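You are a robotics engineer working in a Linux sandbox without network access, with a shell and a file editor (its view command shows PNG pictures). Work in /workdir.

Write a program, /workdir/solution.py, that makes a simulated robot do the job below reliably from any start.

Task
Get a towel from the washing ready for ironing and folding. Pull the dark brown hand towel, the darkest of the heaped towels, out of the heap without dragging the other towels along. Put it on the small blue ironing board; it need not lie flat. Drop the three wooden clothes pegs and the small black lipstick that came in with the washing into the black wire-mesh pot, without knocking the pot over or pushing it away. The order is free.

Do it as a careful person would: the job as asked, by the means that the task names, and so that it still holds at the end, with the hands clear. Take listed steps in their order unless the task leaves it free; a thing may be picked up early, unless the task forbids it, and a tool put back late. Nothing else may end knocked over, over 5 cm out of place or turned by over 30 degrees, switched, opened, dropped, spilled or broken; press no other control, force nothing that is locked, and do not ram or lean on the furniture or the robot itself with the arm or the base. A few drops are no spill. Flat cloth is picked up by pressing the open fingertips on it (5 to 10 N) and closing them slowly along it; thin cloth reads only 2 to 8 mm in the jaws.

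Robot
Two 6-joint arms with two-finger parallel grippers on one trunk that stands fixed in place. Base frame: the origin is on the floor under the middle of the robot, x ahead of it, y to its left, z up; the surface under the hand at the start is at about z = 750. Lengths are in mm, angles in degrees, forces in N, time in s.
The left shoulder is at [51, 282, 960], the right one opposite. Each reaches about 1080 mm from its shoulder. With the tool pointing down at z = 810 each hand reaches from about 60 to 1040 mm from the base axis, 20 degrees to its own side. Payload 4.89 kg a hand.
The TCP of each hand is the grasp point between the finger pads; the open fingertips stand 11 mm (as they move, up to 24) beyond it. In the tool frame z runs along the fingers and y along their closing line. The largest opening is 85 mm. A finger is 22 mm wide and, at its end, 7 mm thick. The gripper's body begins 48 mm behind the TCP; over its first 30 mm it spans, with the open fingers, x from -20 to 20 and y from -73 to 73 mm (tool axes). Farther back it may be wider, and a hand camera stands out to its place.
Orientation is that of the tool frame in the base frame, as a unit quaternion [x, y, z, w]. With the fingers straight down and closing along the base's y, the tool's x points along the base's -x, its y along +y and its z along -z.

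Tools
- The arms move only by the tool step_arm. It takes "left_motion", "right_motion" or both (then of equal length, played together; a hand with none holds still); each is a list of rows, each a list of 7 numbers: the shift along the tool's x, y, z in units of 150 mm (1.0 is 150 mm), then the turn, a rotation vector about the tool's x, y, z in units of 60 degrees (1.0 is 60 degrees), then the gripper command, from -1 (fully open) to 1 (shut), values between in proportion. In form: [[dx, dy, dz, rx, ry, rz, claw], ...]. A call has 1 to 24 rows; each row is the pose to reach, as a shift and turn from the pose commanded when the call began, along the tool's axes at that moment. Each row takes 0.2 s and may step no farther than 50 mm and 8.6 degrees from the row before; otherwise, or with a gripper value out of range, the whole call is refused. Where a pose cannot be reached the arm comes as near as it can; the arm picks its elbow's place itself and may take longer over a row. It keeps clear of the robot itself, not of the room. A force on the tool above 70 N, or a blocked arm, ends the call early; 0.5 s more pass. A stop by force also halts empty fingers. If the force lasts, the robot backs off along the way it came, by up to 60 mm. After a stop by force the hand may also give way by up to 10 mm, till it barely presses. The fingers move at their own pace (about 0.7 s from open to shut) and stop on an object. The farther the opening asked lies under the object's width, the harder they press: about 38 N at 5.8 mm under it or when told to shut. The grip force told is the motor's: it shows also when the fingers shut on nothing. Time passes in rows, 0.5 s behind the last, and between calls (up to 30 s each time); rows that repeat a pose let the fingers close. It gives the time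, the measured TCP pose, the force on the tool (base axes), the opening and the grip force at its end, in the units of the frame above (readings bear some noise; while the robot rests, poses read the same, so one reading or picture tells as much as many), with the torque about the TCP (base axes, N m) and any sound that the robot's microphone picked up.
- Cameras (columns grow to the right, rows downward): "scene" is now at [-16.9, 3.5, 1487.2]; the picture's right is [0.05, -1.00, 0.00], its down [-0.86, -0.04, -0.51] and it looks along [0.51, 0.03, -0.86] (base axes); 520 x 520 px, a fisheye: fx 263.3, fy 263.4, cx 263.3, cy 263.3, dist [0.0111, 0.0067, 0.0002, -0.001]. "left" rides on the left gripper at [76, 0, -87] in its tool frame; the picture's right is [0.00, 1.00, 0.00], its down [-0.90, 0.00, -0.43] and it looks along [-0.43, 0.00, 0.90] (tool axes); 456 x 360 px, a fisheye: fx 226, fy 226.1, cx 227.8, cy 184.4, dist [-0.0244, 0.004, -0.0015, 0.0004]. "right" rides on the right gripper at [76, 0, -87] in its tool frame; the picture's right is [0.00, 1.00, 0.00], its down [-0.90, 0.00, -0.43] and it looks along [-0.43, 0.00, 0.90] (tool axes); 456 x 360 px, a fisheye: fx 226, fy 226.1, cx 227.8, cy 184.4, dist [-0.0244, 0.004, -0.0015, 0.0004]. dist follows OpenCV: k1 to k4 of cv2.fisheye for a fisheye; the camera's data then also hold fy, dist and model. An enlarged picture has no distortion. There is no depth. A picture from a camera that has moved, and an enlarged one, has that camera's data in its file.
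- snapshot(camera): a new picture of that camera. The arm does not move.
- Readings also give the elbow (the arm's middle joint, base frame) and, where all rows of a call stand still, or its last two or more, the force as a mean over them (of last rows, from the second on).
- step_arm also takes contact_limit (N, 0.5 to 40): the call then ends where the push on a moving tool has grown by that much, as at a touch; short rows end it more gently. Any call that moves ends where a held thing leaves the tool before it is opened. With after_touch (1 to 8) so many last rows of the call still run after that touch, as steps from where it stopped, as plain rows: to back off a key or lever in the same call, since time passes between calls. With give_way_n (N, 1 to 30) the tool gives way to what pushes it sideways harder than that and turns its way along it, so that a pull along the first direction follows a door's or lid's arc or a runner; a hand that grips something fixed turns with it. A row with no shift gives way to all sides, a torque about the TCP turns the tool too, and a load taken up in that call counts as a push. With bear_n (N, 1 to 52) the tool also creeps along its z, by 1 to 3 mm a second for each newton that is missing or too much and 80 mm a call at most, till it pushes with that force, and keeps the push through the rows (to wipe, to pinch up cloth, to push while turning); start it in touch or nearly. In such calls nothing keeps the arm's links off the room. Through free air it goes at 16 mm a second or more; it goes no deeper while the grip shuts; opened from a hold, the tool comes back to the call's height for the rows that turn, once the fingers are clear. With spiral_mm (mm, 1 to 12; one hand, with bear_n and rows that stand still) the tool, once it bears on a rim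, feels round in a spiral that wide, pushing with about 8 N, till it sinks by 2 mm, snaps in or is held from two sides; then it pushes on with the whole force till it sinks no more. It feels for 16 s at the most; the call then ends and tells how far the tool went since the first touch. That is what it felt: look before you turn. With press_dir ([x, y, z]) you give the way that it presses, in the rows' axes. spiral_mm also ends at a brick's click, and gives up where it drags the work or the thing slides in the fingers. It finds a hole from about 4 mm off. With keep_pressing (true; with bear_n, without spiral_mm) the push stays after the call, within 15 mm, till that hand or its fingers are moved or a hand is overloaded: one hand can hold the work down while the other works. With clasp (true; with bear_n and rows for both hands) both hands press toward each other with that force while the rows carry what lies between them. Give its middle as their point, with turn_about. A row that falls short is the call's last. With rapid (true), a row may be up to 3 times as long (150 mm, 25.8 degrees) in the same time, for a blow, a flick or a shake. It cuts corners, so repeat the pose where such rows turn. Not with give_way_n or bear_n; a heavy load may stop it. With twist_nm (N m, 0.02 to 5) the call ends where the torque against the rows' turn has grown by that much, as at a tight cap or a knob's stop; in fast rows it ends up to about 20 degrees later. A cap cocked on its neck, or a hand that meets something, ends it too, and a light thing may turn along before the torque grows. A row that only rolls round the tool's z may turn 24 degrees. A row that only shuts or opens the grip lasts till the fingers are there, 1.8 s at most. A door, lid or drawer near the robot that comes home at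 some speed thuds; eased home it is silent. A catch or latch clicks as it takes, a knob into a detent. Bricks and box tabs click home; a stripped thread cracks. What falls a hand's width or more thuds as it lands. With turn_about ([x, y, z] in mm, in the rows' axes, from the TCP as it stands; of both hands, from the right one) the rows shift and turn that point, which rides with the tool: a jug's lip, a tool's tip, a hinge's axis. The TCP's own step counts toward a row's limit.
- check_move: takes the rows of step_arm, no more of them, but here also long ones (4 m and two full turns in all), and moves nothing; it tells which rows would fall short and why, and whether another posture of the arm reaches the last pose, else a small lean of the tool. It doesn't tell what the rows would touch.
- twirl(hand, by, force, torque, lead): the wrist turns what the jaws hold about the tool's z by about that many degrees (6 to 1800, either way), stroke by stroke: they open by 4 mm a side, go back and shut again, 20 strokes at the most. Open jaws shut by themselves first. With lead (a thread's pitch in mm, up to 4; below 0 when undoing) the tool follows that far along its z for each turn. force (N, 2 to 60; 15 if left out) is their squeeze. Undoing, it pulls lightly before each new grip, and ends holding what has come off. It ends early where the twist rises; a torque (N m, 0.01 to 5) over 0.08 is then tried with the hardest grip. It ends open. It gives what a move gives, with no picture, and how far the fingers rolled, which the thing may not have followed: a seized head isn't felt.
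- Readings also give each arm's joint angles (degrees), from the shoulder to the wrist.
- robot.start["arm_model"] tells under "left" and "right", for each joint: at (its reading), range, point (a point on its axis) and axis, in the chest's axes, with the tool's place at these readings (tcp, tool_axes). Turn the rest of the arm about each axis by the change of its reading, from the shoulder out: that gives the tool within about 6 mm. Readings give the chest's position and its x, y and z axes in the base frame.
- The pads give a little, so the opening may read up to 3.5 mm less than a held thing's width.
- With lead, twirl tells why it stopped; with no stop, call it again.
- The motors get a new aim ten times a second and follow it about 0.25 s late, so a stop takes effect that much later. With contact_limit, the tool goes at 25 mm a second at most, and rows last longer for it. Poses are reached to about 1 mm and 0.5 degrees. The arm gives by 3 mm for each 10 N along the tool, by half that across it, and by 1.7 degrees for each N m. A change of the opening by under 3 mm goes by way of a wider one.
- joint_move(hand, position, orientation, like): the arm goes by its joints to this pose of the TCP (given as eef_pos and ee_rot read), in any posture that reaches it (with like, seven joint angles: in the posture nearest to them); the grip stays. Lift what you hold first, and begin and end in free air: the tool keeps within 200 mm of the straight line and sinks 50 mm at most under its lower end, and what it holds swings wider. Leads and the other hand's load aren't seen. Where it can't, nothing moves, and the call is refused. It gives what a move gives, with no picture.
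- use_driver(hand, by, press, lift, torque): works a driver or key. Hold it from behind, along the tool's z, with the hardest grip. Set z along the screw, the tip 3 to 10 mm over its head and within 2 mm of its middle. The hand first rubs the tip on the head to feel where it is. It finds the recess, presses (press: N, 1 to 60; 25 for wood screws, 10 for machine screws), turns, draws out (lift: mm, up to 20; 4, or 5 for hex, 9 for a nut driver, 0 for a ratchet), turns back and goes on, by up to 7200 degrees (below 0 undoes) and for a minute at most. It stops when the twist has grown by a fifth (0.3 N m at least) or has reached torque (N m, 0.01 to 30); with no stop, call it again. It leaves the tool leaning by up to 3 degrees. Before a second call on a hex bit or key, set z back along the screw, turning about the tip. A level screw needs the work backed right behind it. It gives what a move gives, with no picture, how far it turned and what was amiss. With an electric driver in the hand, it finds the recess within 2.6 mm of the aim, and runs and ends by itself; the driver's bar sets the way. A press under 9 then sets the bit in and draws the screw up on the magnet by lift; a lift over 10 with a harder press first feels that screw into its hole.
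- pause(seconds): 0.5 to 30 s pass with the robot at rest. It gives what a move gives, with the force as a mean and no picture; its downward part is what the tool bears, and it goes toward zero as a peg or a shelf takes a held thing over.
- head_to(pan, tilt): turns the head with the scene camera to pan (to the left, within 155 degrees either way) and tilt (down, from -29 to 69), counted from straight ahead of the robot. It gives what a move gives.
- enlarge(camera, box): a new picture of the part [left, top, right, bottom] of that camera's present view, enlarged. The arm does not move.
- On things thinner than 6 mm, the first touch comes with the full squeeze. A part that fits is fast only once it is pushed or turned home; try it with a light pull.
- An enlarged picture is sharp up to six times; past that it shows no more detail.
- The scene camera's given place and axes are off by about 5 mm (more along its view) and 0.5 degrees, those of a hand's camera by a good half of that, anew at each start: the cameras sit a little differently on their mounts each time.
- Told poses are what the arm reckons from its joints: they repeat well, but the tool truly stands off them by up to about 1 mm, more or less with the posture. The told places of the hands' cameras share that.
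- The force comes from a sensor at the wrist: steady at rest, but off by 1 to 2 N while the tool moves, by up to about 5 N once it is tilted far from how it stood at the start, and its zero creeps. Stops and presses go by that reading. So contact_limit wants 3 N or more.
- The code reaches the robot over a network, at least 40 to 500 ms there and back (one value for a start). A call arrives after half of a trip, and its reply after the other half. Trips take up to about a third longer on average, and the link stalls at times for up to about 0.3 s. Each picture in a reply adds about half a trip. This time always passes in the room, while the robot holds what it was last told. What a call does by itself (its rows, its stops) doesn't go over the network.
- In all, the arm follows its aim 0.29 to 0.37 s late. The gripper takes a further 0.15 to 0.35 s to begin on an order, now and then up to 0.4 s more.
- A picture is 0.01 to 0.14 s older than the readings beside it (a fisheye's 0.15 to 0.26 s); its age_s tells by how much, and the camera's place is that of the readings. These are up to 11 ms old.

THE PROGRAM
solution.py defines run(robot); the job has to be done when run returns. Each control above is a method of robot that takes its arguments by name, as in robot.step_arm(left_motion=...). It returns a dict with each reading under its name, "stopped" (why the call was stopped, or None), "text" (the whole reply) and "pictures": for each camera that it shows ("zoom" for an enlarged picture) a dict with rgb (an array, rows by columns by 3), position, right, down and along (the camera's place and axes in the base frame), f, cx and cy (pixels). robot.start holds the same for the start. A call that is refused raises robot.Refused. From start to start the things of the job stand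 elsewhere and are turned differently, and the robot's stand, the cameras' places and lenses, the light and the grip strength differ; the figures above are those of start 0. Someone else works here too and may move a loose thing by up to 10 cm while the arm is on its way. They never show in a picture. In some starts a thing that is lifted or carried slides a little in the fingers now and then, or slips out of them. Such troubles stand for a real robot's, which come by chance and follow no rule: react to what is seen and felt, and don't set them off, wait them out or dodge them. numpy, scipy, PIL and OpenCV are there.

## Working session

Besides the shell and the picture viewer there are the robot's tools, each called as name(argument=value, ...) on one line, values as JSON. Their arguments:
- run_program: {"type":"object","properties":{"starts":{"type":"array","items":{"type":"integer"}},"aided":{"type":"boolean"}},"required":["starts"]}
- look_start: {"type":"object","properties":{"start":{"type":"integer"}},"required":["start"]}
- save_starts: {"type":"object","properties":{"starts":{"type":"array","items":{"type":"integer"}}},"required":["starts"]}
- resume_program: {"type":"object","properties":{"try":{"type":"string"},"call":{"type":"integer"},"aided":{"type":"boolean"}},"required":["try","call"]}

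Start 0 reads:
time_s: 0.0
left_eef_pos: [619.6, 248.1, 1061.8]
left_ee_rot: [0.0, 1.0, 0.0, 0.0]
left_ft_force: [0.0, 0.0, 0.0]
left_wrist_torque: [0.0, 0.0, 0.0]
left_finger_gap: 85.1
left_gripper_force: 0.1
left_joint angles: [3.8, 11.4, 0.0, 89.3, 100.7, 90.0, 3.8]
left_elbow: [144.0, 407.0, 1376.9]
right_eef_pos: [558.8, -241.5, 1071.8]
right_ee_rot: [0.001, 1.0, 0.001, 0.001]
right_ft_force: [0.0, 0.0, 0.0]
right_wrist_torque: [0.0, 0.0, 0.0]
right_finger_gap: 85.1
right_gripper_force: 0.1
right_joint angles: [5.0, 3.6, 0.0, 96.8, 100.5, 89.9, 5.1]
right_elbow: [85.7, -410.9, 1384.1]
chest position: [-0.0, -0.1, 959.9]
chest axes: [[1.0, -0.0002, 0.0], [0.0002, 1.0, 0.0], [0.0, 0.0, 1.0]]
head pan, tilt: [2.9, 59.3]
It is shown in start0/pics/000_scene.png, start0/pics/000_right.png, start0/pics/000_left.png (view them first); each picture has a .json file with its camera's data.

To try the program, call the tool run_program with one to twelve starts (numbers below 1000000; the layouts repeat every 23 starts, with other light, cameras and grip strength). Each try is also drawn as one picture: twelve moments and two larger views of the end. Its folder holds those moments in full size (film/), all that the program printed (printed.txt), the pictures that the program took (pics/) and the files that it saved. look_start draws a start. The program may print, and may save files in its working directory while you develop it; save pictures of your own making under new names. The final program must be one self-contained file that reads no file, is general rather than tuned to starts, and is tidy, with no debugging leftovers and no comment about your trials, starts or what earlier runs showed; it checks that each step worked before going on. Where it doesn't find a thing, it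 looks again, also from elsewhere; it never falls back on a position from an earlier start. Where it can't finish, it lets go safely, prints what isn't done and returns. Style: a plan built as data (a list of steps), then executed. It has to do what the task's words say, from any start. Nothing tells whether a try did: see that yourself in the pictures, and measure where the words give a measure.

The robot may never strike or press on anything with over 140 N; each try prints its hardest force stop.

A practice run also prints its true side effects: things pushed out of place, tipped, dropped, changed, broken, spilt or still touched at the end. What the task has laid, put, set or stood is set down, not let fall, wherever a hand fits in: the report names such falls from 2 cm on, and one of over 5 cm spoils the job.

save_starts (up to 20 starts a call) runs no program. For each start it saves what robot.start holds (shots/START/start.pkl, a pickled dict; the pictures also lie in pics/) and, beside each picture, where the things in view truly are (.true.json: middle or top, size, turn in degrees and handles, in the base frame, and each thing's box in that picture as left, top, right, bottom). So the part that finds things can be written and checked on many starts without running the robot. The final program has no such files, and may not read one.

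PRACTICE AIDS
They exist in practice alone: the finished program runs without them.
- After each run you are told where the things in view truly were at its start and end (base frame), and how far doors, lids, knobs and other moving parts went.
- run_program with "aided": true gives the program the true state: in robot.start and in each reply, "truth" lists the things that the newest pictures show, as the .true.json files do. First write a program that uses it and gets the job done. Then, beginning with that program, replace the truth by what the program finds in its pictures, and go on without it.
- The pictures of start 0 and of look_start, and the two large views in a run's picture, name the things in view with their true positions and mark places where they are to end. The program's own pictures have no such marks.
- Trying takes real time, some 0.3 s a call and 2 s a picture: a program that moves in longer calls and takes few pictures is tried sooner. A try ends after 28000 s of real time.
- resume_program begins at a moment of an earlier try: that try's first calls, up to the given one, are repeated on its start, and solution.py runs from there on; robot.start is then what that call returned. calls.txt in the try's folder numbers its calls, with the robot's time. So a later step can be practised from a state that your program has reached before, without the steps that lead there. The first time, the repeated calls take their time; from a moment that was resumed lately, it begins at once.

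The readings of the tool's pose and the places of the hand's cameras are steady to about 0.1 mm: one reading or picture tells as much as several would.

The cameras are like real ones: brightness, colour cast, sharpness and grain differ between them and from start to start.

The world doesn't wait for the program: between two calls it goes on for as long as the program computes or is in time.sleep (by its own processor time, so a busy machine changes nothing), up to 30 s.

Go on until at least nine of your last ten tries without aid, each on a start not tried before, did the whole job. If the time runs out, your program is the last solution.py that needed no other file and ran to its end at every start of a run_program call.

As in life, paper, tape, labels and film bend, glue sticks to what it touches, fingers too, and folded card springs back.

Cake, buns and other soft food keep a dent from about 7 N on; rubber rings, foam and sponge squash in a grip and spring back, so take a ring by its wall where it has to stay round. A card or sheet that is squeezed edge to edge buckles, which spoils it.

```bash
cd /workdir; ls -laR . | head -50; cat start0/pics/*.json; nproc; free -g; python3 -c "import cv2, scipy, numpy, sys; print(cv2.__version__, scipy.__version__, numpy.__version__, sys.version)"; pip list 2>/dev/null
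```

```text
.:
total 16
drwxr-xr-x  4 agent agent 4096 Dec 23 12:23 .
drwxr-xr-x 22 root  root  4096 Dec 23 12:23 ..
drwxr-xr-x  2 agent agent 4096 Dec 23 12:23 pics
drwxr-xr-x  3 agent agent 4096 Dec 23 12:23 start0

./pics:
total 8
drwxr-xr-x 2 agent agent 4096 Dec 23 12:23 .
drwxr-xr-x 4 agent agent 4096 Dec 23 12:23 ..

./start0:
total 12
drwxr-xr-x 3 agent agent 4096 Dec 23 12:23 .
drwxr-xr-x 4 agent agent 4096 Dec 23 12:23 ..
drwxr-xr-x 2 agent agent 4096 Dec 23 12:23 pics

./start0/pics:
total 944
drwxr-xr-x 2 agent agent   4096 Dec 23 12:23 .
drwxr-xr-x 3 agent agent   4096 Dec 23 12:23 ..
-rw-r--r-- 1 agent agent    270 Jan  1  1970 000_left.json
-rw-r--r-- 1 agent agent 268891 Jan  1  1970 000_left.png
-rw-r--r-- 1 agent agent    269 Jan  1  1970 000_right.json
-rw-r--r-- 1 agent agent 237019 Jan  1  1970 000_right.png
-rw-r--r-- 1 agent agent    269 Jan  1  1970 000_scene.json
-rw-r--r-- 1 agent agent 434255 Jan  1  1970 000_scene.png
{"position": [543.1, 247.6, 1148.4], "right": [-0.0008, 1.0, -0.0003], "down": [0.9023, 0.0009, 0.4312], "along": [0.4312, 0.0001, -0.9023], "f": 226.0, "cx": 227.8, "cy": 184.4, "fy": 226.1, "dist": [-0.0244, 0.004, -0.0015, 0.0004], "model": "fisheye", "age_s": 0.166}{"position": [482.6, -241.4, 1159.1], "right": [0.0001, 1.0, 0.0009], "down": [0.9017, -0.0004, 0.4323], "along": [0.4323, 0.0007, -0.9017], "f": 226.0, "cx": 227.8, "cy": 184.4, "fy": 226.1, "dist": [-0.0244, 0.004, -0.0015, 0.0004], "model": "fisheye", "age_s": 0.21}{"position": [-16.9, 3.5, 1487.2], "right": [0.0505, -0.9987, 0.0], "down": [-0.8592, -0.0435, -0.5098], "along": [0.5092, 0.0258, -0.8603], "f": 263.3, "cx": 263.3, "cy": 263.3, "fy": 263.4, "dist": [0.0111, 0.0067, 0.0002, -0.001], "model": "fisheye", "age_s": 0.186}2
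               total        used        free      shared  buff/cache   available
Mem:               3           0           3           0           0           3
Swap:              0           0           0
4.12.0 1.16.1 2.3.5 3.13.15 (main, Aug  5 2026, 12:25:43) [GCC 15.3.0]
```

View /workdir/start0/pics/000_scene.png

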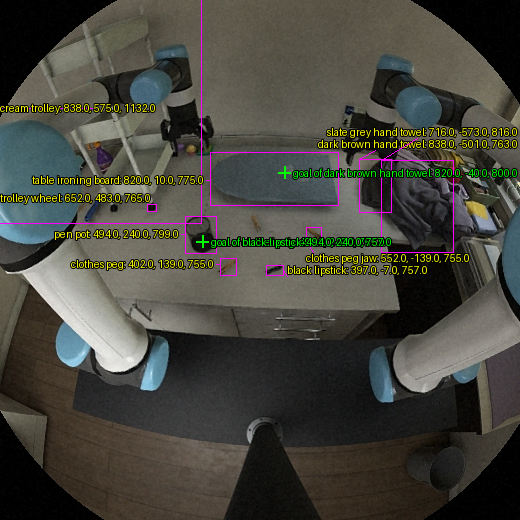

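View /workdir/start0/pics/000_right.png

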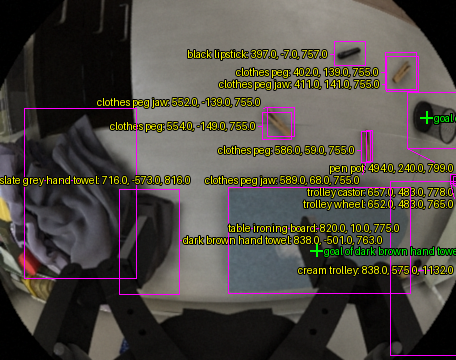

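View /workdir/start0/pics/000_left.png

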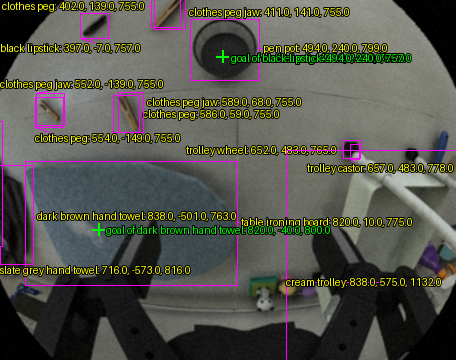

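save_starts(starts=[0,1,2,3,4,5,6,7,8,9,10,11,12,13,14,15,16,17,18,19])

```text
shots/0: start.pkl, pics/000_scene.true.json, pics/000_right.true.json, pics/000_left.true.json
shots/1: start.pkl, pics/000_scene.true.json, pics/000_right.true.json, pics/000_left.true.json
shots/2: start.pkl, pics/000_scene.true.json, pics/000_right.true.json, pics/000_left.true.json
shots/3: start.pkl, pics/000_scene.true.json, pics/000_right.true.json, pics/000_left.true.json
shots/4: start.pkl, pics/000_scene.true.json, pics/000_right.true.json, pics/000_left.true.json
shots/5: start.pkl, pics/000_scene.true.json, pics/000_right.true.json, pics/000_left.true.json
shots/6: start.pkl, pics/000_scene.true.json, pics/000_right.true.json, pics/000_left.true.json
shots/7: start.pkl, pics/000_scene.true.json, pics/000_right.true.json, pics/000_left.true.json
shots/8: start.pkl, pics/000_scene.true.json, pics/000_right.true.json, pics/000_left.true.json
shots/9: start.pkl, pics/000_scene.true.json, pics/000_right.true.json, pics/000_left.true.json
shots/10: start.pkl, pics/000_scene.true.json, pics/000_right.true.json, pics/000_left.true.json
shots/11: start.pkl, pics/000_scene.true.json, pics/000_right.true.json, pics/000_left.true.json
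shots/12: start.pkl, pics/000_scene.true.json, pics/000_right.true.json, pics/000_left.true.json
shots/13: start.pkl, pics/000_scene.true.json, pics/000_right.true.json, pics/000_left.true.json
shots/14: start.pkl, pics/000_scene.true.json, pics/000_right.true.json, pics/000_left.true.json
shots/15: start.pkl, pics/000_scene.true.json, pics/000_right.true.json, pics/000_left.true.json
shots/16: start.pkl, pics/000_scene.true.json, pics/000_right.true.json, pics/000_left.true.json
shots/17: start.pkl, pics/000_scene.true.json, pics/000_right.true.json, pics/000_left.true.json
shots/18: start.pkl, pics/000_scene.true.json, pics/000_right.true.json, pics/000_left.true.json
shots/19: start.pkl, pics/000_scene.true.json, pics/000_right.true.json, pics/000_left.true.json
```

```bash
cd /workdir; ls -R shots | head -40
```

```text
shots:
0
1
10
11
12
13
14
15
16
17
18
19
2
3
4
5
6
7
8
9

shots/0:
pics
start.pkl

shots/0/pics:
000_left.json
000_left.png
000_left.true.json
000_right.json
000_right.png
000_right.true.json
000_scene.json
000_scene.png
000_scene.true.json

shots/1:
pics
start.pkl
```

```bash
cd /workdir; cat shots/0/pics/000_scene.true.json; echo; python3 -c "
import pickle
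d=pickle.load(open('shots/0/start.pkl','rb'))
for k,v in d.items():
    if k=='pictures':
        for c,p in v.items():
            print(c,{a:(b if a!='rgb' else b.shape) for a,b in p.items()})
    else: print(k,':',v)
"
```

```text
{"time_s": 0.0, "things": [{"name": "dark brown hand towel", "centre": [838.0, -501.0, 763.0], "corners": [[1022.0, -527.0, 779.0], [718.0, -356.0, 766.0], [636.0, -534.0, 754.0], [899.0, -659.0, 759.0]], "top_z": 789.0, "own_corners": [[921.0, -634.0, 753.0], [636.0, -534.0, 754.0], [686.0, -584.0, 754.0], [899.0, -659.0, 759.0]], "lies_open": 0.27, "box": [359, 159, 391, 212]}, {"name": "table ironing board", "top": [820.0, -40.0, 800.0], "size": [360.0, 280.0], "yaw": -90.0}, {"name": "clothes peg", "centre": [554.0, -149.0, 755.0], "size": [72.0, 7.0, 10.0], "yaw": -133.0, "tilt": 0, "foot_top_z": [750.0, 760.0]}, {"name": "pen pot", "centre": [494.0, 240.0, 799.0], "size": [80.0, 80.0, 98.0], "yaw": 124.0, "tilt": 0, "foot_top_z": [750.0, 848.0], "box": [185, 216, 216, 253]}, {"name": "clothes peg", "centre": [402.0, 139.0, 755.0], "size": [72.0, 7.0, 10.0], "yaw": 138.0, "tilt": 0, "foot_top_z": [750.0, 760.0], "box": [220, 258, 236, 275]}, {"name": "clothes peg", "centre": [586.0, 59.0, 755.0], "size": [72.0, 7.0, 10.0], "yaw": -159.0, "tilt": 0, "foot_top_z": [750.0, 760.0]}, {"name": "black lipstick", "centre": [397.0, -7.0, 757.0], "size": [56.0, 14.0, 14.0], "yaw": -62.0, "tilt": 0, "foot_top_z": [750.0, 764.0], "box": [266, 265, 283, 275]}, {"name": "clothes peg jaw", "centre": [552.0, -139.0, 755.0], "moves": "turns", "axis": [0.0, 0.0, 1.0], "pivot": [550.0, -148.0, 755.0], "now": -0.0, "shut_open": [0.0, 17.0], "box": [306, 227, 321, 241]}, {"name": "clothes peg jaw", "centre": [589.0, 68.0, 755.0], "moves": "turns", "axis":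 [0.0, 0.0, 1.0], "pivot": [583.0, 61.0, 755.0], "now": -0.0, "shut_open": [0.0, 17.0]}, {"name": "trolley castor", "centre": [657.0, 483.0, 778.0], "moves": "turns", "axis": [0.0, 0.0, 1.0], "pivot": [661.0, 483.0, 750.0], "now": 0.0, "shut_open": [0.0, 360.0]}, {"name": "trolley wheel", "centre": [652.0, 483.0, 765.0], "moves": "turns", "axis": [0.0, -1.0, 0.0], "pivot": [652.0, 483.0, 765.0], "now": 0.0, "shut_open": [0.0, 360.0], "box": [147, 204, 156, 211]}, {"name": "clothes peg jaw", "centre": [411.0, 141.0, 755.0], "moves": "turns", "axis": [0.0, 0.0, 1.0], "pivot": [403.0, 143.0, 755.0], "now": -0.0, "shut_open": [0.0, 17.0]}, {"name": "cream trolley", "centre": [838.0, 575.0, 1132.0], "size": [235.0, 376.0, 684.0], "yaw": -90.0, "tilt": 0, "foot_top_z": [790.0, 1474.0], "box": [-15, -7, 201, 223]}, {"name": "table ironing board", "centre": [820.0, 10.0, 775.0], "size": [500.0, 300.0, 50.0], "yaw": -90.0, "tilt": 0, "foot_top_z": [750.0, 800.0], "box": [210, 152, 338, 205]}, {"name": "slate grey hand towel", "centre": [716.0, -573.0, 816.0], "corners": [[889.0, -715.0, 753.0], [905.0, -532.0, 840.0], [518.0, -546.0, 735.0], [641.0, -766.0, 821.0]], "top_z": 888.0, "own_corners": [[870.0, -529.0, 837.0], [518.0, -546.0, 735.0], [559.0, -687.0, 819.0], [889.0, -715.0, 753.0]], "lies_open": 0.26, "box": [381, 160, 453, 252]}]}
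stopped : None
text : time_s: 0.0
left_eef_pos: [619.6, 248.1, 1061.8]
left_ee_rot: [0.0, 1.0, 0.0, 0.0]
left_ft_force: [0.0, 0.0, 0.0]
left_wrist_torque: [0.0, 0.0, 0.0]
left_finger_gap: 85.1
left_gripper_force: 0.1
left_joint angles: [3.8, 11.4, 0.0, 89.3, 100.7, 90.0, 3.8]
left_elbow: [144.0, 407.0, 1376.9]
right_eef_pos: [558.8, -241.5, 1071.8]
right_ee_rot: [0.001, 1.0, 0.001, 0.001]
right_ft_force: [0.0, 0.0, 0.0]
right_wrist_torque: [0.0, 0.0, 0.0]
right_finger_gap: 85.1
right_gripper_force: 0.1
right_joint angles: [5.0, 3.6, 0.0, 96.8, 100.5, 89.9, 5.1]
right_elbow: [85.7, -410.9, 1384.1]
chest position: [-0.0, -0.1, 959.9]
chest axes: [[1.0, -0.0002, 0.0], [0.0002, 1.0, 0.0], [0.0, 0.0, 1.0]]
head pan, tilt: [2.9, 59.3]
time_s : 0.0
left_eef_pos : [619.6, 248.1, 1061.8]
left_ee_rot : [0.0, 1.0, 0.0, 0.0]
left_ft_force : [0.0, 0.0, 0.0]
left_wrist_torque : [0.0, 0.0, 0.0]
left_finger_gap : 85.1
left_gripper_force : 0.1
left_joint angles : [3.8, 11.4, 0.0, 89.3, 100.7, 90.0, 3.8]
left_elbow : [144.0, 407.0, 1376.9]
right_eef_pos : [558.8, -241.5, 1071.8]
right_ee_rot : [0.001, 1.0, 0.001, 0.001]
right_ft_force : [0.0, 0.0, 0.0]
right_wrist_torque : [0.0, 0.0, 0.0]
right_finger_gap : 85.1
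right_gripper_force : 0.1
right_joint angles : [5.0, 3.6, 0.0, 96.8, 100.5, 89.9, 5.1]
right_elbow : [85.7, -410.9, 1384.1]
chest position : [-0.0, -0.1, 959.9]
chest axes : [[1.0, -0.0002, 0.0], [0.0002, 1.0, 0.0], [0.0, 0.0, 1.0]]
head pan, tilt : [2.9, 59.3]
scene {'position': array([ -16.9,    3.5, 1487.2]), 'right': array([ 0.0505, -0.9987,  0.    ]), 'down': array([-0.8592, -0.0435, -0.5098]), 'along': array([ 0.5092,  0.0258, -0.8603]), 'f': 263.3, 'cx': 263.3, 'cy': 263.3, 'fy': 263.4, 'dist': array([ 0.0111,  0.0067,  0.0002, -0.001 ]), 'model': 'fisheye', 'age_s': 0.186, 'rgb': (520, 520, 3)}
right {'position': array([ 482.6, -241.4, 1159.1]), 'right': array([1.e-04, 1.e+00, 9.e-04]), 'down': array([ 9.017e-01, -4.000e-04,  4.323e-01]), 'along': array([ 4.323e-01,  7.000e-04, -9.017e-01]), 'f': 226.0, 'cx': 227.8, 'cy': 184.4, 'fy': 226.1, 'dist': array([-0.0244,  0.004 , -0.0015,  0.0004]), 'model': 'fisheye', 'age_s': 0.21, 'rgb': (360, 456, 3)}
left {'position': array([ 543.1,  247.6, 1148.4]), 'right': array([-8.e-04,  1.e+00, -3.e-04]), 'down': array([9.023e-01, 9.000e-04, 4.312e-01]), 'along': array([ 4.312e-01,  1.000e-04, -9.023e-01]), 'f': 226.0, 'cx': 227.8, 'cy': 184.4, 'fy': 226.1, 'dist': array([-0.0244,  0.004 , -0.0015,  0.0004]), 'model': 'fisheye', 'age_s': 0.166, 'rgb': (360, 456, 3)}
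arm_model : {'left': {'at': [3.83, 11.43, 0.0, 89.26, 100.72, 90.0, 3.82], 'range': [[-170.0, 170.0], [-95.0, 112.0], [0.0, 0.0], [2.0, 164.0], [-66.0, 273.0], [-170.0, 170.0], [-175.0, 175.0]], 'point': [[60.0, 420.0, 0.0], [50.8, 282.3, 0.0], [50.8, 282.3, 0.0], [143.6, 407.4, 416.6], [527.9, 381.6, 343.8], [519.4, 254.9, 343.8], [619.3, 248.2, 243.8]], 'axis': [[0.0, 0.0, -1.0], [0.0669, 0.9978, 0.0], [0.0, 0.0, 0.0], [0.0669, 0.9978, 0.0], [-0.0669, -0.9978, 0.0], [0.9978, -0.0669, 0.0004], [-0.0004, 0.0, 1.0]], 'slides': [False, False, False, False, False, False, False], 'tcp': [619.3, 248.2, 101.8], 'tool_axes': [[-1.0, 0.0002, -0.0004], [0.0002, 1.0, 0.0], [0.0004, 0.0, -1.0]]}, 'right': {'at': [5.02, 3.56, 0.0, 96.81, 100.47, 89.95, 5.08], 'range': [[-170.0, 170.0], [-95.0, 112.0], [0.0, 0.0], [2.0, 164.0], [-66.0, 273.0], [-170.0, 170.0], [-175.0, 175.0]], 'point': [[60.0, -420.0, 0.0], [47.9, -282.5, 0.0], [47.9, -282.5, 0.0], [85.7, -410.7, 424.2], [469.8, -377.0, 353.7], [458.7, -250.5, 353.7], [558.5, -241.6, 253.8]], 'axis': [[0.0, 0.0, 1.0], [-0.0875, 0.9962, 0.0], [0.0, 0.0, 0.0], [-0.0875, 0.9962, 0.0], [0.0875, -0.9962, 0.0], [-0.9962, -0.0875, -0.0018], [0.0017, 0.0011, -1.0]], 'slides': [False, False, False, False, False, False, False], 'tcp': [558.7, -241.5, 111.8], 'tool_axes': [[-1.0, 0.0011, -0.0017], [0.0011, 1.0, 0.0011], [0.0017, 0.0011, -1.0]]}}
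```

```bash
cd /workdir; mkdir -p v; python3 -c "
from PIL import Image, ImageDraw
for g in range(4):
    W=Image.new('RGB',(1560,1040))
    for i in range(6):
        s=g*6+i
        if s>19: break
        im=Image.open(f'shots/{s}/pics/000_scene.png').convert('RGB')
        ImageDraw.Draw(im).text((5,5),str(s),fill=(255,255,0))
        W.paste(im,((i%3)*520,(i//3)*520))
    W.save(f'v/scene{g}.png')
"
```

```text
(no output)
```

View /workdir/v/scene0.png

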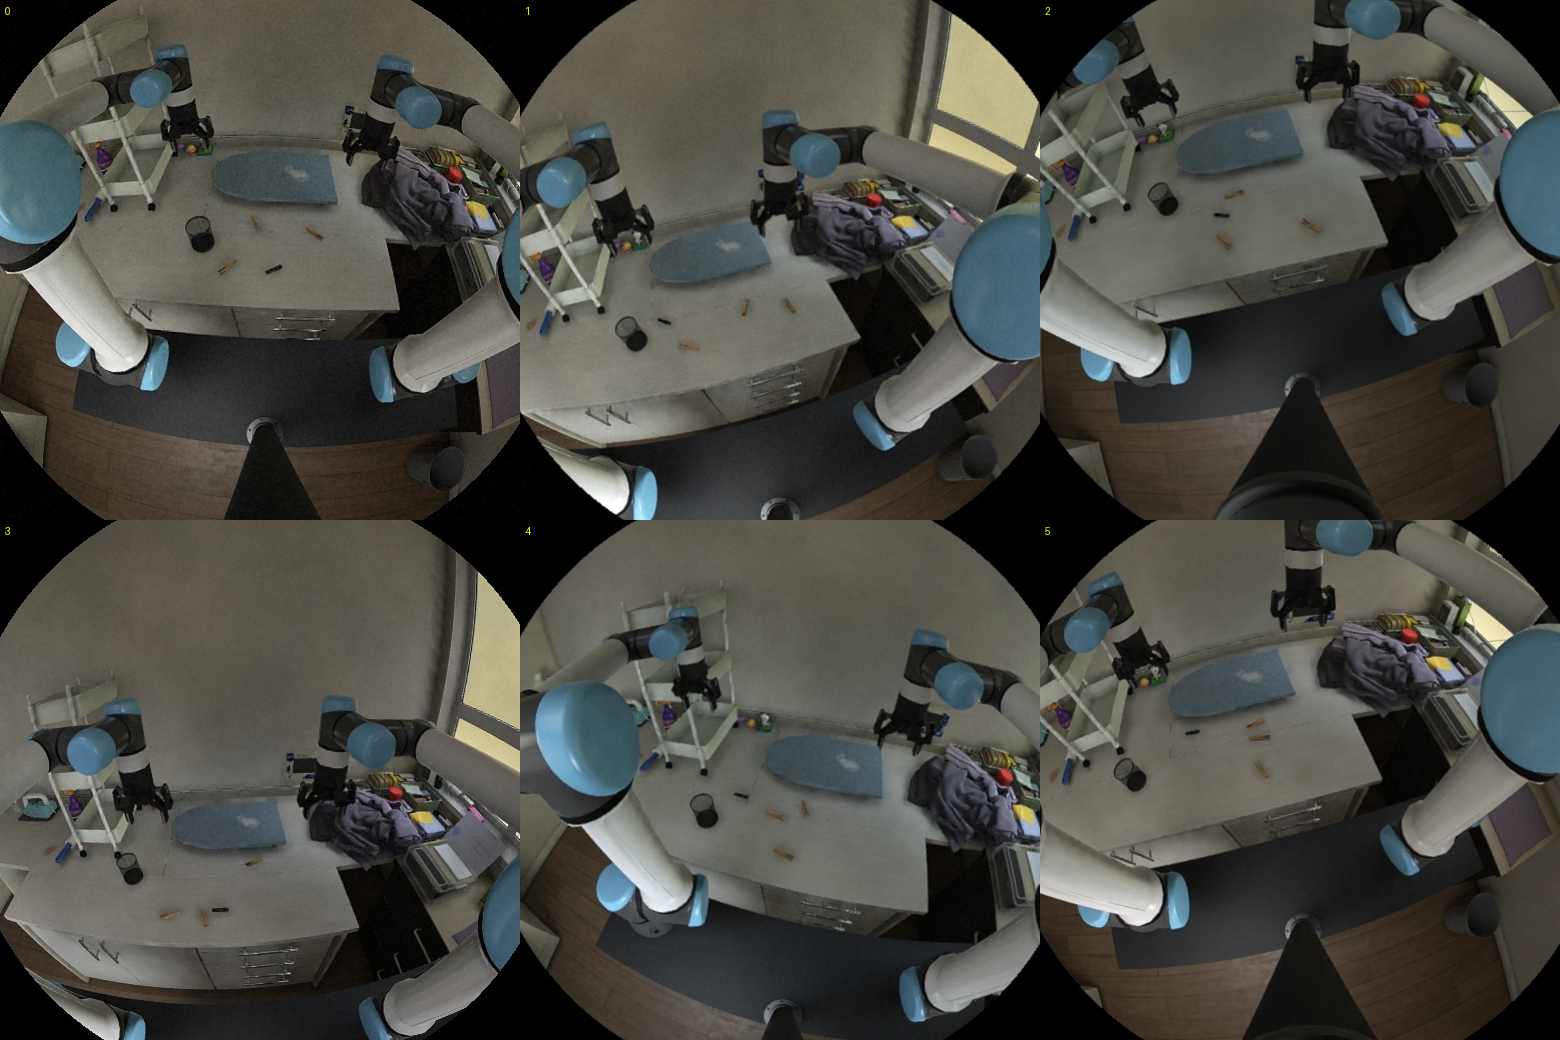

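save_starts(starts=[20,21,22,23,24,25,26,27,28,29,30,31,32,33,34,35,36,37,38,39])

```text
shots/20: start.pkl, pics/000_scene.true.json, pics/000_right.true.json, pics/000_left.true.json
shots/21: start.pkl, pics/000_scene.true.json, pics/000_right.true.json, pics/000_left.true.json
shots/22: start.pkl, pics/000_scene.true.json, pics/000_right.true.json, pics/000_left.true.json
shots/23: start.pkl, pics/000_scene.true.json, pics/000_right.true.json, pics/000_left.true.json
shots/24: start.pkl, pics/000_scene.true.json, pics/000_right.true.json, pics/000_left.true.json
shots/25: start.pkl, pics/000_scene.true.json, pics/000_right.true.json, pics/000_left.true.json
shots/26: start.pkl, pics/000_scene.true.json, pics/000_right.true.json, pics/000_left.true.json
shots/27: start.pkl, pics/000_scene.true.json, pics/000_right.true.json, pics/000_left.true.json
shots/28: start.pkl, pics/000_scene.true.json, pics/000_right.true.json, pics/000_left.true.json
shots/29: start.pkl, pics/000_scene.true.json, pics/000_right.true.json, pics/000_left.true.json
shots/30: start.pkl, pics/000_scene.true.json, pics/000_right.true.json, pics/000_left.true.json
shots/31: start.pkl, pics/000_scene.true.json, pics/000_right.true.json, pics/000_left.true.json
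shots/32: start.pkl, pics/000_scene.true.json, pics/000_right.true.json, pics/000_left.true.json
shots/33: start.pkl, pics/000_scene.true.json, pics/000_right.true.json, pics/000_left.true.json
shots/34: start.pkl, pics/000_scene.true.json, pics/000_right.true.json, pics/000_left.true.json
shots/35: start.pkl, pics/000_scene.true.json, pics/000_right.true.json, pics/000_left.true.json
shots/36: start.pkl, pics/000_scene.true.json, pics/000_right.true.json, pics/000_left.true.json
shots/37: start.pkl, pics/000_scene.true.json, pics/000_right.true.json, pics/000_left.true.json
shots/38: start.pkl, pics/000_scene.true.json, pics/000_right.true.json, pics/000_left.true.json
shots/39: start.pkl, pics/000_scene.true.json, pics/000_right.true.json, pics/000_left.true.json
```

```bash
cd /workdir; cat > tab.py <<'E'
import json,pickle,sys,os
for s in range(0,26):
    if not os.path.exists(f'shots/{s}'): continue
    d=pickle.load(open(f'shots/{s}/start.pkl','rb'))
    T={}
    for c in ['scene','left','right']:
        for t in json.load(open(f'shots/{s}/pics/000_{c}.true.json'))['things']:
            T[(t['name'],str(t.get('centre',t.get('top'))))]=t
    print('==',s,d['left_eef_pos'],d['right_eef_pos'],d['head pan, tilt'],d['pictures']['scene']['position'], d['chest position'])
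    for k in sorted(T):
        t=T[k]
        if 'jaw' in k[0] or 'castor' in k[0] or 'wheel' in k[0]: continue
        if 'towel' in k[0]: print('  ',k,t['top_z'],t['lies_open'])
        else: print('  ',k,t.get('yaw'),t.get('tilt'), t['size'] if s<3 else '')
E
python3 tab.py
```

```text
== 0 [619.6, 248.1, 1061.8] [558.8, -241.5, 1071.8] [2.9, 59.3] [ -16.9    3.5 1487.2] [-0.0, -0.1, 959.9]
   ('black lipstick', '[397.0, -7.0, 757.0]') -62.0 0 [56.0, 14.0, 14.0]
   ('clothes peg', '[402.0, 139.0, 755.0]') 138.0 0 [72.0, 7.0, 10.0]
   ('clothes peg', '[554.0, -149.0, 755.0]') -133.0 0 [72.0, 7.0, 10.0]
   ('clothes peg', '[586.0, 59.0, 755.0]') -159.0 0 [72.0, 7.0, 10.0]
   ('cream trolley', '[838.0, 575.0, 1132.0]') -90.0 0 [235.0, 376.0, 684.0]
   ('dark brown hand towel', '[838.0, -501.0, 763.0]') 789.0 0.27
   ('pen pot', '[494.0, 240.0, 799.0]') 124.0 0 [80.0, 80.0, 98.0]
   ('slate grey hand towel', '[716.0, -573.0, 816.0]') 888.0 0.26
   ('table ironing board', '[820.0, -40.0, 800.0]') -90.0 None [360.0, 280.0]
   ('table ironing board', '[820.0, 10.0, 775.0]') -90.0 0 [500.0, 300.0, 50.0]
== 1 [533.6, 172.2, 1138.5] [521.4, -205.4, 1098.4] [-18.5, 43.6] [  -5.4  -27.  1508.7] [-0.0, 0.1, 960.1]
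   ('black lipstick', '[586.0, 208.0, 757.0]') -124.0 0 [56.0, 14.0, 14.0]
   ('clothes peg', '[460.0, 130.0, 755.0]') 69.0 0 [72.0, 7.0, 10.0]
   ('clothes peg', '[527.0, -238.0, 755.0]') 11.0 0 [72.0, 7.0, 10.0]
   ('clothes peg', '[569.0, -88.0, 755.0]') -24.0 0 [72.0, 7.0, 10.0]
   ('dark brown hand towel', '[888.0, -501.0, 763.0]') 789.0 0.27
   ('pen pot', '[529.0, 317.0, 799.0]') 3.0 0 [80.0, 80.0, 98.0]
   ('table ironing board', '[870.0, -40.0, 800.0]') -90.0 None [360.0, 280.0]
== 2 [599.6, 221.1, 1123.4] [520.6, -207.0, 1127.7] [-13.9, 67.0] [ -28.2  -14.3 1478.7] [-0.1, 0.0, 960.1]
   ('black lipstick', '[496.0, 141.0, 757.0]') 68.0 0 [56.0, 14.0, 14.0]
   ('clothes peg', '[380.0, -138.0, 755.0]') 42.0 0 [72.0, 7.0, 10.0]
   ('clothes peg', '[398.0, 141.0, 755.0]') -150.0 0 [72.0, 7.0, 10.0]
   ('clothes peg', '[579.0, 89.0, 755.0]') -84.0 0 [72.0, 7.0, 10.0]
   ('dark brown hand towel', '[838.0, -451.0, 763.0]') 789.0 0.27
   ('pen pot', '[600.0, 344.0, 799.0]') 168.0 0 [80.0, 80.0, 98.0]
   ('table ironing board', '[820.0, 10.0, 800.0]') -90.0 None [360.0, 280.0]
   ('table ironing board', '[820.0, 60.0, 775.0]') -90.0 0 [500.0, 300.0, 50.0]
== 3 [512.1, 228.2, 1141.3] [514.8, -221.5, 1129.5] [-5.1, 30.3] [   7.    -8.4 1529.3] [0.0, -0.0, 959.9]
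   ('black lipstick', '[495.0, 79.0, 757.0]') -90.0 0 
   ('clothes peg', '[468.0, 139.0, 755.0]') 17.0 0 
   ('clothes peg', '[474.0, 249.0, 755.0]') 111.0 0 
   ('clothes peg', '[710.0, -52.0, 755.0]') 118.0 0 
   ('dark brown hand towel', '[938.0, -451.0, 763.0]') 789.0 0.27
   ('pen pot', '[647.0, 430.0, 799.0]') 153.0 0 
   ('table ironing board', '[920.0, 10.0, 800.0]') -90.0 None 
== 4 [583.2, 430.1, 1130.8] [542.9, -138.7, 1120.7] [14.3, 46.6] [  -6.2   20.3 1504.1] [0.0, -0.2, 960.1]
   ('black lipstick', '[579.0, 336.0, 757.0]') -94.0 0 
   ('clothes peg', '[386.0, 119.0, 755.0]') -107.0 0 
   ('clothes peg', '[528.0, 187.0, 755.0]') -104.0 0 
   ('clothes peg', '[583.0, 87.0, 755.0]') -156.0 0 
   ('cream trolley', '[838.0, 625.0, 1132.0]') -90.0 0 
   ('dark brown hand towel', '[838.0, -451.0, 763.0]') 789.0 0.27
   ('pen pot', '[445.0, 419.0, 799.0]') -95.0 0 
   ('table ironing board', '[820.0, 10.0, 800.0]') -90.0 None 
== 5 [569.5, 231.4, 1088.2] [531.6, -177.0, 1162.8] [-15.8, 63.3] [ -24.1  -17.5 1482.6] [0.0, 0.0, 960.0]
   ('black lipstick', '[636.0, 216.0, 757.0]') -97.0 0 
   ('clothes peg', '[408.0, -1.0, 755.0]') 19.0 0 
   ('clothes peg', '[537.0, -24.0, 755.0]') -102.0 0 
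   ('clothes peg', '[597.0, -24.0, 755.0]') 109.0 0 
   ('dark brown hand towel', '[838.0, -451.0, 763.0]') 789.0 0.27
   ('pen pot', '[495.0, 449.0, 799.0]') 92.0 0 
   ('table ironing board', '[820.0, 10.0, 800.0]') -90.0 None 
   ('table ironing board', '[820.0, 60.0, 775.0]') -90.0 0 
== 6 [606.0, 313.8, 1074.1] [567.2, -204.9, 1140.0] [-13.7, 34.8] [   2.4  -21.6 1522.2] [0.2, 0.1, 959.7]
   ('black lipstick', '[698.0, 194.0, 757.0]') 59.0 0 
   ('clothes peg', '[550.0, -137.0, 755.0]') -32.0 0 
   ('clothes peg', '[604.0, 32.0, 755.0]') 105.0 0 
   ('clothes peg', '[718.0, 18.0, 755.0]') 8.0 0 
   ('cream trolley', '[938.0, 575.0, 1132.0]') -90.0 0 
   ('dark brown hand towel', '[938.0, -501.0, 763.0]') 789.0 0.27
   ('pen pot', '[562.0, 364.0, 799.0]') -106.0 0 
   ('table ironing board', '[920.0, -40.0, 800.0]') -90.0 None 
== 7 [599.5, 267.5, 1082.9] [545.0, -130.6, 1115.9] [2.1, 50.2] [  -7.     2.9 1499.2] [-0.1, -0.1, 960.1]
   ('black lipstick', '[678.0, 167.0, 757.0]') 162.0 0 
   ('clothes peg', '[459.0, -134.0, 755.0]') -72.0 0 
   ('clothes peg', '[477.0, 204.0, 755.0]') 179.0 0 
   ('clothes peg', '[494.0, 176.0, 755.0]') -174.0 0 
   ('dark brown hand towel', '[888.0, -451.0, 763.0]') 789.0 0.27
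   ('pen pot', '[705.0, 386.0, 799.0]') -42.0 0 
   ('table ironing board', '[870.0, 10.0, 800.0]') -90.0 None 
== 8 [602.6, 223.4, 1103.1] [632.1, -326.1, 1075.3] [-5.2, 55.2] [ -12.4   -6.7 1492.4] [0.2, 0.0, 959.9]
   ('black lipstick', '[630.0, 310.0, 757.0]') 105.0 0 
   ('clothes peg', '[510.0, -61.0, 755.0]') 101.0 0 
   ('clothes peg', '[609.0, -189.0, 755.0]') -143.0 0 
   ('clothes peg', '[610.0, -70.0, 755.0]') -143.0 0 
   ('dark brown hand towel', '[938.0, -501.0, 763.0]') 789.0 0.27
   ('pen pot', '[525.0, 162.0, 799.0]') -61.0 0 
   ('slate grey hand towel', '[816.0, -573.0, 816.0]') 888.0 0.26
   ('table ironing board', '[920.0, -40.0, 800.0]') -90.0 None 
== 9 [590.7, 295.5, 1066.3] [510.7, -231.0, 1070.1] [-19.2, 55.8] [ -16.8  -24.1 1491.7] [-0.2, -0.1, 960.0]
   ('black lipstick', '[405.0, 162.0, 757.0]') 88.0 0 
   ('clothes peg', '[485.0, -208.0, 755.0]') 50.0 0 
   ('clothes peg', '[573.0, 94.0, 755.0]') 83.0 0 
   ('clothes peg', '[636.0, 260.0, 755.0]') 68.0 0 
   ('cream trolley', '[838.0, 625.0, 1132.0]') -90.0 0 
   ('dark brown hand towel', '[838.0, -451.0, 763.0]') 789.0 0.27
   ('pen pot', '[587.0, 448.0, 799.0]') -96.0 0 
   ('slate grey hand towel', '[716.0, -523.0, 816.0]') 888.0 0.26
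   ('table ironing board', '[820.0, 10.0, 800.0]') -90.0 None 
   ('table ironing board', '[820.0, 60.0, 775.0]') -90.0 0 
== 10 [561.6, 232.9, 1060.0] [561.4, -201.9, 1108.1] [-6.3, 65.2] [ -24.5   -6.8 1480.6] [-0.1, -0.1, 960.1]
   ('black lipstick', '[605.0, 261.0, 757.0]') -106.0 0 
   ('clothes peg', '[418.0, 59.0, 755.0]') 108.0 0 
   ('clothes peg', '[554.0, 68.0, 755.0]') 38.0 0 
   ('clothes peg', '[567.0, -28.0, 755.0]') 0.0 0 
   ('dark brown hand towel', '[838.0, -451.0, 763.0]') 789.0 0.27
   ('pen pot', '[646.0, 406.0, 799.0]') 41.0 0 
   ('table ironing board', '[820.0, 10.0, 800.0]') -90.0 None 
   ('table ironing board', '[820.0, 60.0, 775.0]') -90.0 0 
== 11 [533.4, 324.1, 1073.8] [520.1, -208.6, 1082.0] [5.8, 27.5] [   8.1    9.6 1534. ] [0.0, 0.1, 959.9]
   ('black lipstick', '[676.0, 389.0, 757.0]') 147.0 0 
   ('clothes peg', '[500.0, -24.0, 755.0]') 46.0 0 
   ('clothes peg', '[556.0, -142.0, 755.0]') 170.0 0 
   ('clothes peg', '[643.0, 42.0, 755.0]') -23.0 0 
   ('dark brown hand towel', '[938.0, -401.0, 763.0]') 789.0 0.27
   ('pen pot', '[517.0, 460.0, 799.0]') -155.0 0 
   ('table ironing board', '[920.0, 60.0, 800.0]') -90.0 None 
== 12 [471.6, 302.6, 1126.1] [549.5, -110.6, 1118.9] [-14.7, 48.0] [  -7.5  -20.6 1502.2] [0.1, 0.0, 960.0]
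   ('black lipstick', '[396.0, 282.0, 757.0]') -71.0 0 
   ('clothes peg', '[507.0, 315.0, 755.0]') -27.0 0 
   ('clothes peg', '[523.0, 63.0, 755.0]') 135.0 0 
   ('clothes peg', '[546.0, -206.0, 755.0]') -22.0 0 
   ('dark brown hand towel', '[838.0, -401.0, 763.0]') 789.0 0.27
   ('pen pot', '[584.0, 397.0, 799.0]') 96.0 0 
   ('table ironing board', '[820.0, 60.0, 800.0]') -90.0 None 
== 13 [543.6, 240.4, 1129.2] [553.1, -231.6, 1077.4] [-22.8, 45.4] [  -9.1  -32.4 1505.9] [-0.0, 0.2, 959.8]
   ('black lipstick', '[651.0, 318.0, 757.0]') 121.0 0 
   ('clothes peg', '[491.0, -194.0, 755.0]') 62.0 0 
   ('clothes peg', '[720.0, -240.0, 755.0]') 104.0 0 
   ('clothes peg', '[732.0, 121.0, 755.0]') 93.0 0 
   ('dark brown hand towel', '[938.0, -501.0, 763.0]') 789.0 0.27
   ('pen pot', '[470.0, 203.0, 799.0]') -36.0 0 
   ('table ironing board', '[920.0, -40.0, 800.0]') -90.0 None 
== 14 [514.0, 223.6, 1166.4] [553.1, -249.1, 1100.7] [11.0, 31.9] [   4.9   17.7 1526.8] [0.0, -0.1, 960.0]
   ('black lipstick', '[574.0, 186.0, 757.0]') -123.0 0 
   ('clothes peg', '[566.0, -93.0, 755.0]') 122.0 0 
   ('clothes peg', '[659.0, 176.0, 755.0]') -82.0 0 
   ('clothes peg', '[715.0, 27.0, 755.0]') -60.0 0 
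   ('dark brown hand towel', '[938.0, -401.0, 763.0]') 789.0 0.27
   ('pen pot', '[618.0, 318.0, 799.0]') 118.0 0 
   ('slate grey hand towel', '[816.0, -473.0, 816.0]') 888.0 0.26
   ('table ironing board', '[920.0, 60.0, 800.0]') -90.0 None 
== 15 [523.4, 296.7, 1138.4] [465.2, -94.5, 1157.6] [12.6, 68.8] [ -30.2   12.5 1476.8] [-0.1, 0.1, 959.9]
   ('black lipstick', '[432.0, 383.0, 757.0]') 148.0 0 
   ('clothes peg', '[424.0, 147.0, 755.0]') -154.0 0 
   ('clothes peg', '[446.0, 278.0, 755.0]') -156.0 0 
   ('clothes peg', '[662.0, 37.0, 755.0]') -160.0 0 
   ('dark brown hand towel', '[888.0, -451.0, 763.0]') 789.0 0.27
   ('pen pot', '[674.0, 387.0, 799.0]') -116.0 0 
   ('table ironing board', '[870.0, 10.0, 800.0]') -90.0 None 
== 16 [506.6, 240.4, 1155.4] [515.3, -219.6, 1114.0] [2.0, 28.7] [   8.     3.4 1532.1] [0.1, 0.0, 959.9]
   ('black lipstick', '[663.0, 297.0, 757.0]') -5.0 0 
   ('clothes peg', '[431.0, 84.0, 755.0]') 160.0 0 
   ('clothes peg', '[523.0, 49.0, 755.0]') 62.0 0 
   ('clothes peg', '[550.0, -73.0, 755.0]') 41.0 0 
   ('dark brown hand towel', '[888.0, -501.0, 763.0]') 789.0 0.27
   ('pen pot', '[482.0, 344.0, 799.0]') -17.0 0 
   ('table ironing board', '[870.0, -40.0, 800.0]') -90.0 None 
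== 17 [492.0, 268.7, 1152.0] [526.6, -192.1, 1128.9] [-6.7, 34.5] [   4.6  -10.6 1522.6] [0.1, -0.1, 960.2]
   ('black lipstick', '[423.0, 388.0, 757.0]') -20.0 0 
   ('clothes peg', '[439.0, 15.0, 755.0]') 156.0 0 
   ('clothes peg', '[453.0, -140.0, 755.0]') 43.0 0 
   ('clothes peg', '[592.0, 348.0, 755.0]') -63.0 0 
   ('dark brown hand towel', '[888.0, -501.0, 763.0]') 789.0 0.27
   ('pen pot', '[442.0, 230.0, 799.0]') -91.0 0 
   ('table ironing board', '[870.0, -40.0, 800.0]') -90.0 None 
== 18 [475.3, 297.1, 1168.5] [546.4, -125.5, 1153.6] [-4.5, 67.7] [ -27.6   -4.6 1478. ] [-0.0, -0.0, 960.0]
   ('black lipstick', '[533.0, 415.0, 757.0]') -7.0 0 
   ('clothes peg', '[476.0, 70.0, 755.0]') 22.0 0 
   ('clothes peg', '[572.0, 108.0, 755.0]') -160.0 0 
   ('clothes peg', '[596.0, 213.0, 755.0]') 38.0 0 
   ('dark brown hand towel', '[838.0, -401.0, 763.0]') 789.0 0.27
   ('pen pot', '[677.0, 449.0, 799.0]') 101.0 0 
   ('table ironing board', '[820.0, 60.0, 800.0]') -90.0 None 
== 19 [573.8, 289.0, 1129.8] [533.0, -173.3, 1094.6] [-17.8, 60.8] [ -21.8  -20.6 1485.5] [0.1, -0.0, 960.0]
   ('black lipstick', '[462.0, 324.0, 757.0]') -151.0 0 
   ('clothes peg', '[408.0, 140.0, 755.0]') -117.0 0 
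   ('clothes peg', '[419.0, -135.0, 755.0]') -6.0 0 
   ('clothes peg', '[586.0, -82.0, 755.0]') 165.0 0 
   ('cream trolley', '[838.0, 625.0, 1132.0]') -90.0 0 
   ('dark brown hand towel', '[838.0, -451.0, 763.0]') 789.0 0.27
   ('pen pot', '[383.0, 401.0, 799.0]') -178.0 0 
   ('table ironing board', '[820.0, 10.0, 800.0]') -90.0 None 
== 20 [608.3, 319.9, 1138.9] [518.6, -211.3, 1062.3] [7.3, 65.7] [ -25.2    7.8 1480.1] [0.0, 0.0, 959.9]
   ('black lipstick', '[501.0, 330.0, 757.0]') 56.0 0 
   ('clothes peg', '[511.0, -73.0, 755.0]') 13.0 0 
   ('clothes peg', '[630.0, 29.0, 755.0]') -106.0 0 
   ('clothes peg', '[694.0, 229.0, 755.0]') -14.0 0 
   ('dark brown hand towel', '[938.0, -401.0, 763.0]') 789.0 0.27
   ('pen pot', '[490.0, 224.0, 799.0]') 77.0 0 
   ('table ironing board', '[920.0, 60.0, 800.0]') -90.0 None 
== 21 [594.5, 224.6, 1088.4] [546.0, -269.3, 1066.2] [3.3, 34.8] [   4.9    5.1 1522.2] [-0.1, -0.1, 960.0]
   ('black lipstick', '[422.0, 189.0, 757.0]') -161.0 0 
   ('clothes peg', '[438.0, -292.0, 755.0]') 117.0 0 
   ('clothes peg', '[555.0, 163.0, 755.0]') 168.0 0 
   ('clothes peg', '[617.0, 78.0, 755.0]') -168.0 0 
   ('dark brown hand towel', '[888.0, -501.0, 763.0]') 789.0 0.27
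   ('pen pot', '[475.0, 372.0, 799.0]') 157.0 0 
   ('table ironing board', '[870.0, -40.0, 800.0]') -90.0 None 
== 22 [511.3, 230.0, 1160.3] [542.3, -143.3, 1168.5] [8.7, 34.1] [   4.4   13.8 1523.1] [0.0, 0.0, 959.8]
   ('black lipstick', '[587.0, 226.0, 757.0]') 95.0 0 
   ('clothes peg', '[517.0, 271.0, 755.0]') -67.0 0 
   ('clothes peg', '[521.0, 172.0, 755.0]') 144.0 0 
   ('clothes peg', '[540.0, -66.0, 755.0]') 4.0 0 
   ('dark brown hand towel', '[888.0, -451.0, 763.0]') 789.0 0.27
   ('pen pot', '[430.0, 300.0, 799.0]') 52.0 0 
   ('table ironing board', '[870.0, 10.0, 800.0]') -90.0 None 
== 23 [618.4, 231.5, 1083.7] [556.8, -218.4, 1102.6] [-20.7, 35.7] [-1.3000e+00 -3.2000e+01  1.5208e+03] [-0.1, 0.0, 960.1]
   ('black lipstick', '[397.0, -7.0, 757.0]') -62.0 0 
   ('clothes peg', '[402.0, 139.0, 755.0]') 138.0 0 
   ('clothes peg', '[554.0, -149.0, 755.0]') -133.0 0 
   ('clothes peg', '[586.0, 59.0, 755.0]') -159.0 0 
   ('cream trolley', '[838.0, 575.0, 1132.0]') -90.0 0 
   ('dark brown hand towel', '[838.0, -501.0, 763.0]') 789.0 0.27
   ('pen pot', '[494.0, 240.0, 799.0]') 124.0 0 
   ('table ironing board', '[820.0, -40.0, 800.0]') -90.0 None 
   ('table ironing board', '[820.0, 10.0, 775.0]') -90.0 0 
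== 24 [572.9, 176.8, 1126.4] [655.4, -298.5, 1084.5] [-1.9, 45.4] [  -2.5   -2.7 1506. ] [0.1, -0.0, 960.0]
   ('black lipstick', '[586.0, 208.0, 757.0]') -124.0 0 
   ('clothes peg', '[460.0, 130.0, 755.0]') 69.0 0 
   ('clothes peg', '[527.0, -238.0, 755.0]') 11.0 0 
   ('clothes peg', '[569.0, -88.0, 755.0]') -24.0 0 
   ('dark brown hand towel', '[888.0, -501.0, 763.0]') 789.0 0.27
   ('pen pot', '[529.0, 317.0, 799.0]') 3.0 0 
   ('slate grey hand towel', '[766.0, -573.0, 816.0]') 888.0 0.26
   ('table ironing board', '[870.0, -40.0, 800.0]') -90.0 None 
== 25 [668.6, 282.7, 1076.0] [527.5, -189.6, 1161.0] [-10.5, 31.0] [   5.4  -17.  1528.3] [0.1, 0.1, 959.9]
   ('black lipstick', '[496.0, 141.0, 757.0]') 68.0 0 
   ('clothes peg', '[380.0, -138.0, 755.0]') 42.0 0 
   ('clothes peg', '[398.0, 141.0, 755.0]') -150.0 0 
   ('clothes peg', '[579.0, 89.0, 755.0]') -84.0 0 
   ('cream trolley', '[838.0, 625.0, 1132.0]') -90.0 0 
   ('dark brown hand towel', '[838.0, -451.0, 763.0]') 789.0 0.27
   ('pen pot', '[600.0, 344.0, 799.0]') 168.0 0 
   ('table ironing board', '[820.0, 10.0, 800.0]') -90.0 None 
   ('table ironing board', '[820.0, 60.0, 775.0]') -90.0 0 
```

```bash
cd /workdir; mkdir -p dev; cat > dev/lib0.py <<'E'
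import math, pickle
import numpy as np, cv2
from scipy.spatial.transform import Rotation as Rot

def down(yaw=0.0, tilt=0.0):
    return Rot.from_euler('z', yaw, degrees=True) * Rot.from_quat([0,1,0,0]) * Rot.from_euler('y', tilt, degrees=True)

class R:
    def __init__(s, robot):
        s.r=robot; s.last=robot.start; s.claw={'left':-1.0,'right':-1.0}; s.n=0
    def note(s,rep):
        if 'left_eef_pos' in rep: s.last=rep
        return rep
    def pose(s,h):
        return np.array(s.last[h+'_eef_pos'],float), Rot.from_quat(s.last[h+'_ee_rot'])
    def rows(s,h,p,q=None,step=45,turn=8,claw=None,n=None):
        p0,q0=s.pose(h)
        q=q0 if q is None else q
        d=q0.inv().apply(np.array(p,float)-p0); rv=np.degrees((q0.inv()*q).as_rotvec())
        n=n or max(1,math.ceil(np.linalg.norm(d)/step),math.ceil(np.linalg.norm(rv)/turn))
        c=s.claw[h] if claw is None else claw
        return [[*(d*(i+1)/n/150),*(rv*(i+1)/n/60),c] for i in range(n)]
    def go(s,h,p,q=None,step=45,turn=8,claw=None,**kw):
        if claw is not None: s.claw[h]=claw
        while True:
            rows=s.rows(h,p,q,step,turn)
            rep=s.note(s.r.step_arm(**{h+'_motion':[[float(x) for x in r] for r in rows[:24]]},**kw))
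            if len(rows)<=24 or rep['stopped']: break
        s.log(h)
        return rep
    def log(s,h,tag=''):
        l=s.last
        print(tag,h,'t',l['time_s'],'pos',l[h+'_eef_pos'],'F',l[h+'_ft_force'],'gap',l[h+'_finger_gap'],'gf',l[h+'_gripper_force'],'J',l[h+'_joint angles'],'stop',l['stopped'],list(l.get('pictures',{})))
    def save(s,rep,name):
        pickle.dump(dict(rep),open(f'{name}.pkl','wb'))
E
cat > dev/e1.py <<'E'
def run(robot):
    b=R(robot)
    rep=b.note(robot.head_to(pan=-25,tilt=42)); print(rep['text']); print(rep.keys(), list(rep['pictures']))
    rep=b.go('right',[560,-380,1100],down(0)); print(rep['text']); b.save(rep,'a1')
    rep=b.go('right',[800,-430,1050],down(0)); b.save(rep,'a2')
    rep=robot.snapshot(camera='right'); print(rep['text'], rep.keys()); b.save(rep,'a3')
    rep=robot.enlarge(camera='right',box=[100,0,328,180]); print(rep['text'], rep.keys(), {k:(v if k!='rgb' else v.shape) for k,v in rep['pictures']['zoom'].items()}); b.save(rep,'a4')
    rep=b.go('right',[850,-480,1050],down(0,-25)); b.save(rep,'a5')
    rep=b.go('right',[850,-480,1050],down(0,25)); b.save(rep,'a6')
    rep=b.go('right',[750,-350,950],down(-90,0)); b.save(rep,'a7')
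    rep=b.go('right',[500,-300,1100],down(0,0)); b.save(rep,'a8')
    rep=robot.snapshot(camera='scene'); b.save(rep,'a9')
    rep=robot.enlarge(camera='scene',box=[200,170,380,350]); b.save(rep,'a10')
    print(rep['text'], {k:(v if k!='rgb' else v.shape) for k,v in rep['pictures']['zoom'].items()})
    print(robot.check_move(right_motion=[[0,0,0,0,0,1,-1]]))
    print(robot.check_move(right_motion=[[-6,0,0,0,0,1,-1]]))
E
cat dev/lib0.py dev/e1.py > solution.py
```

```text
(no output)
```

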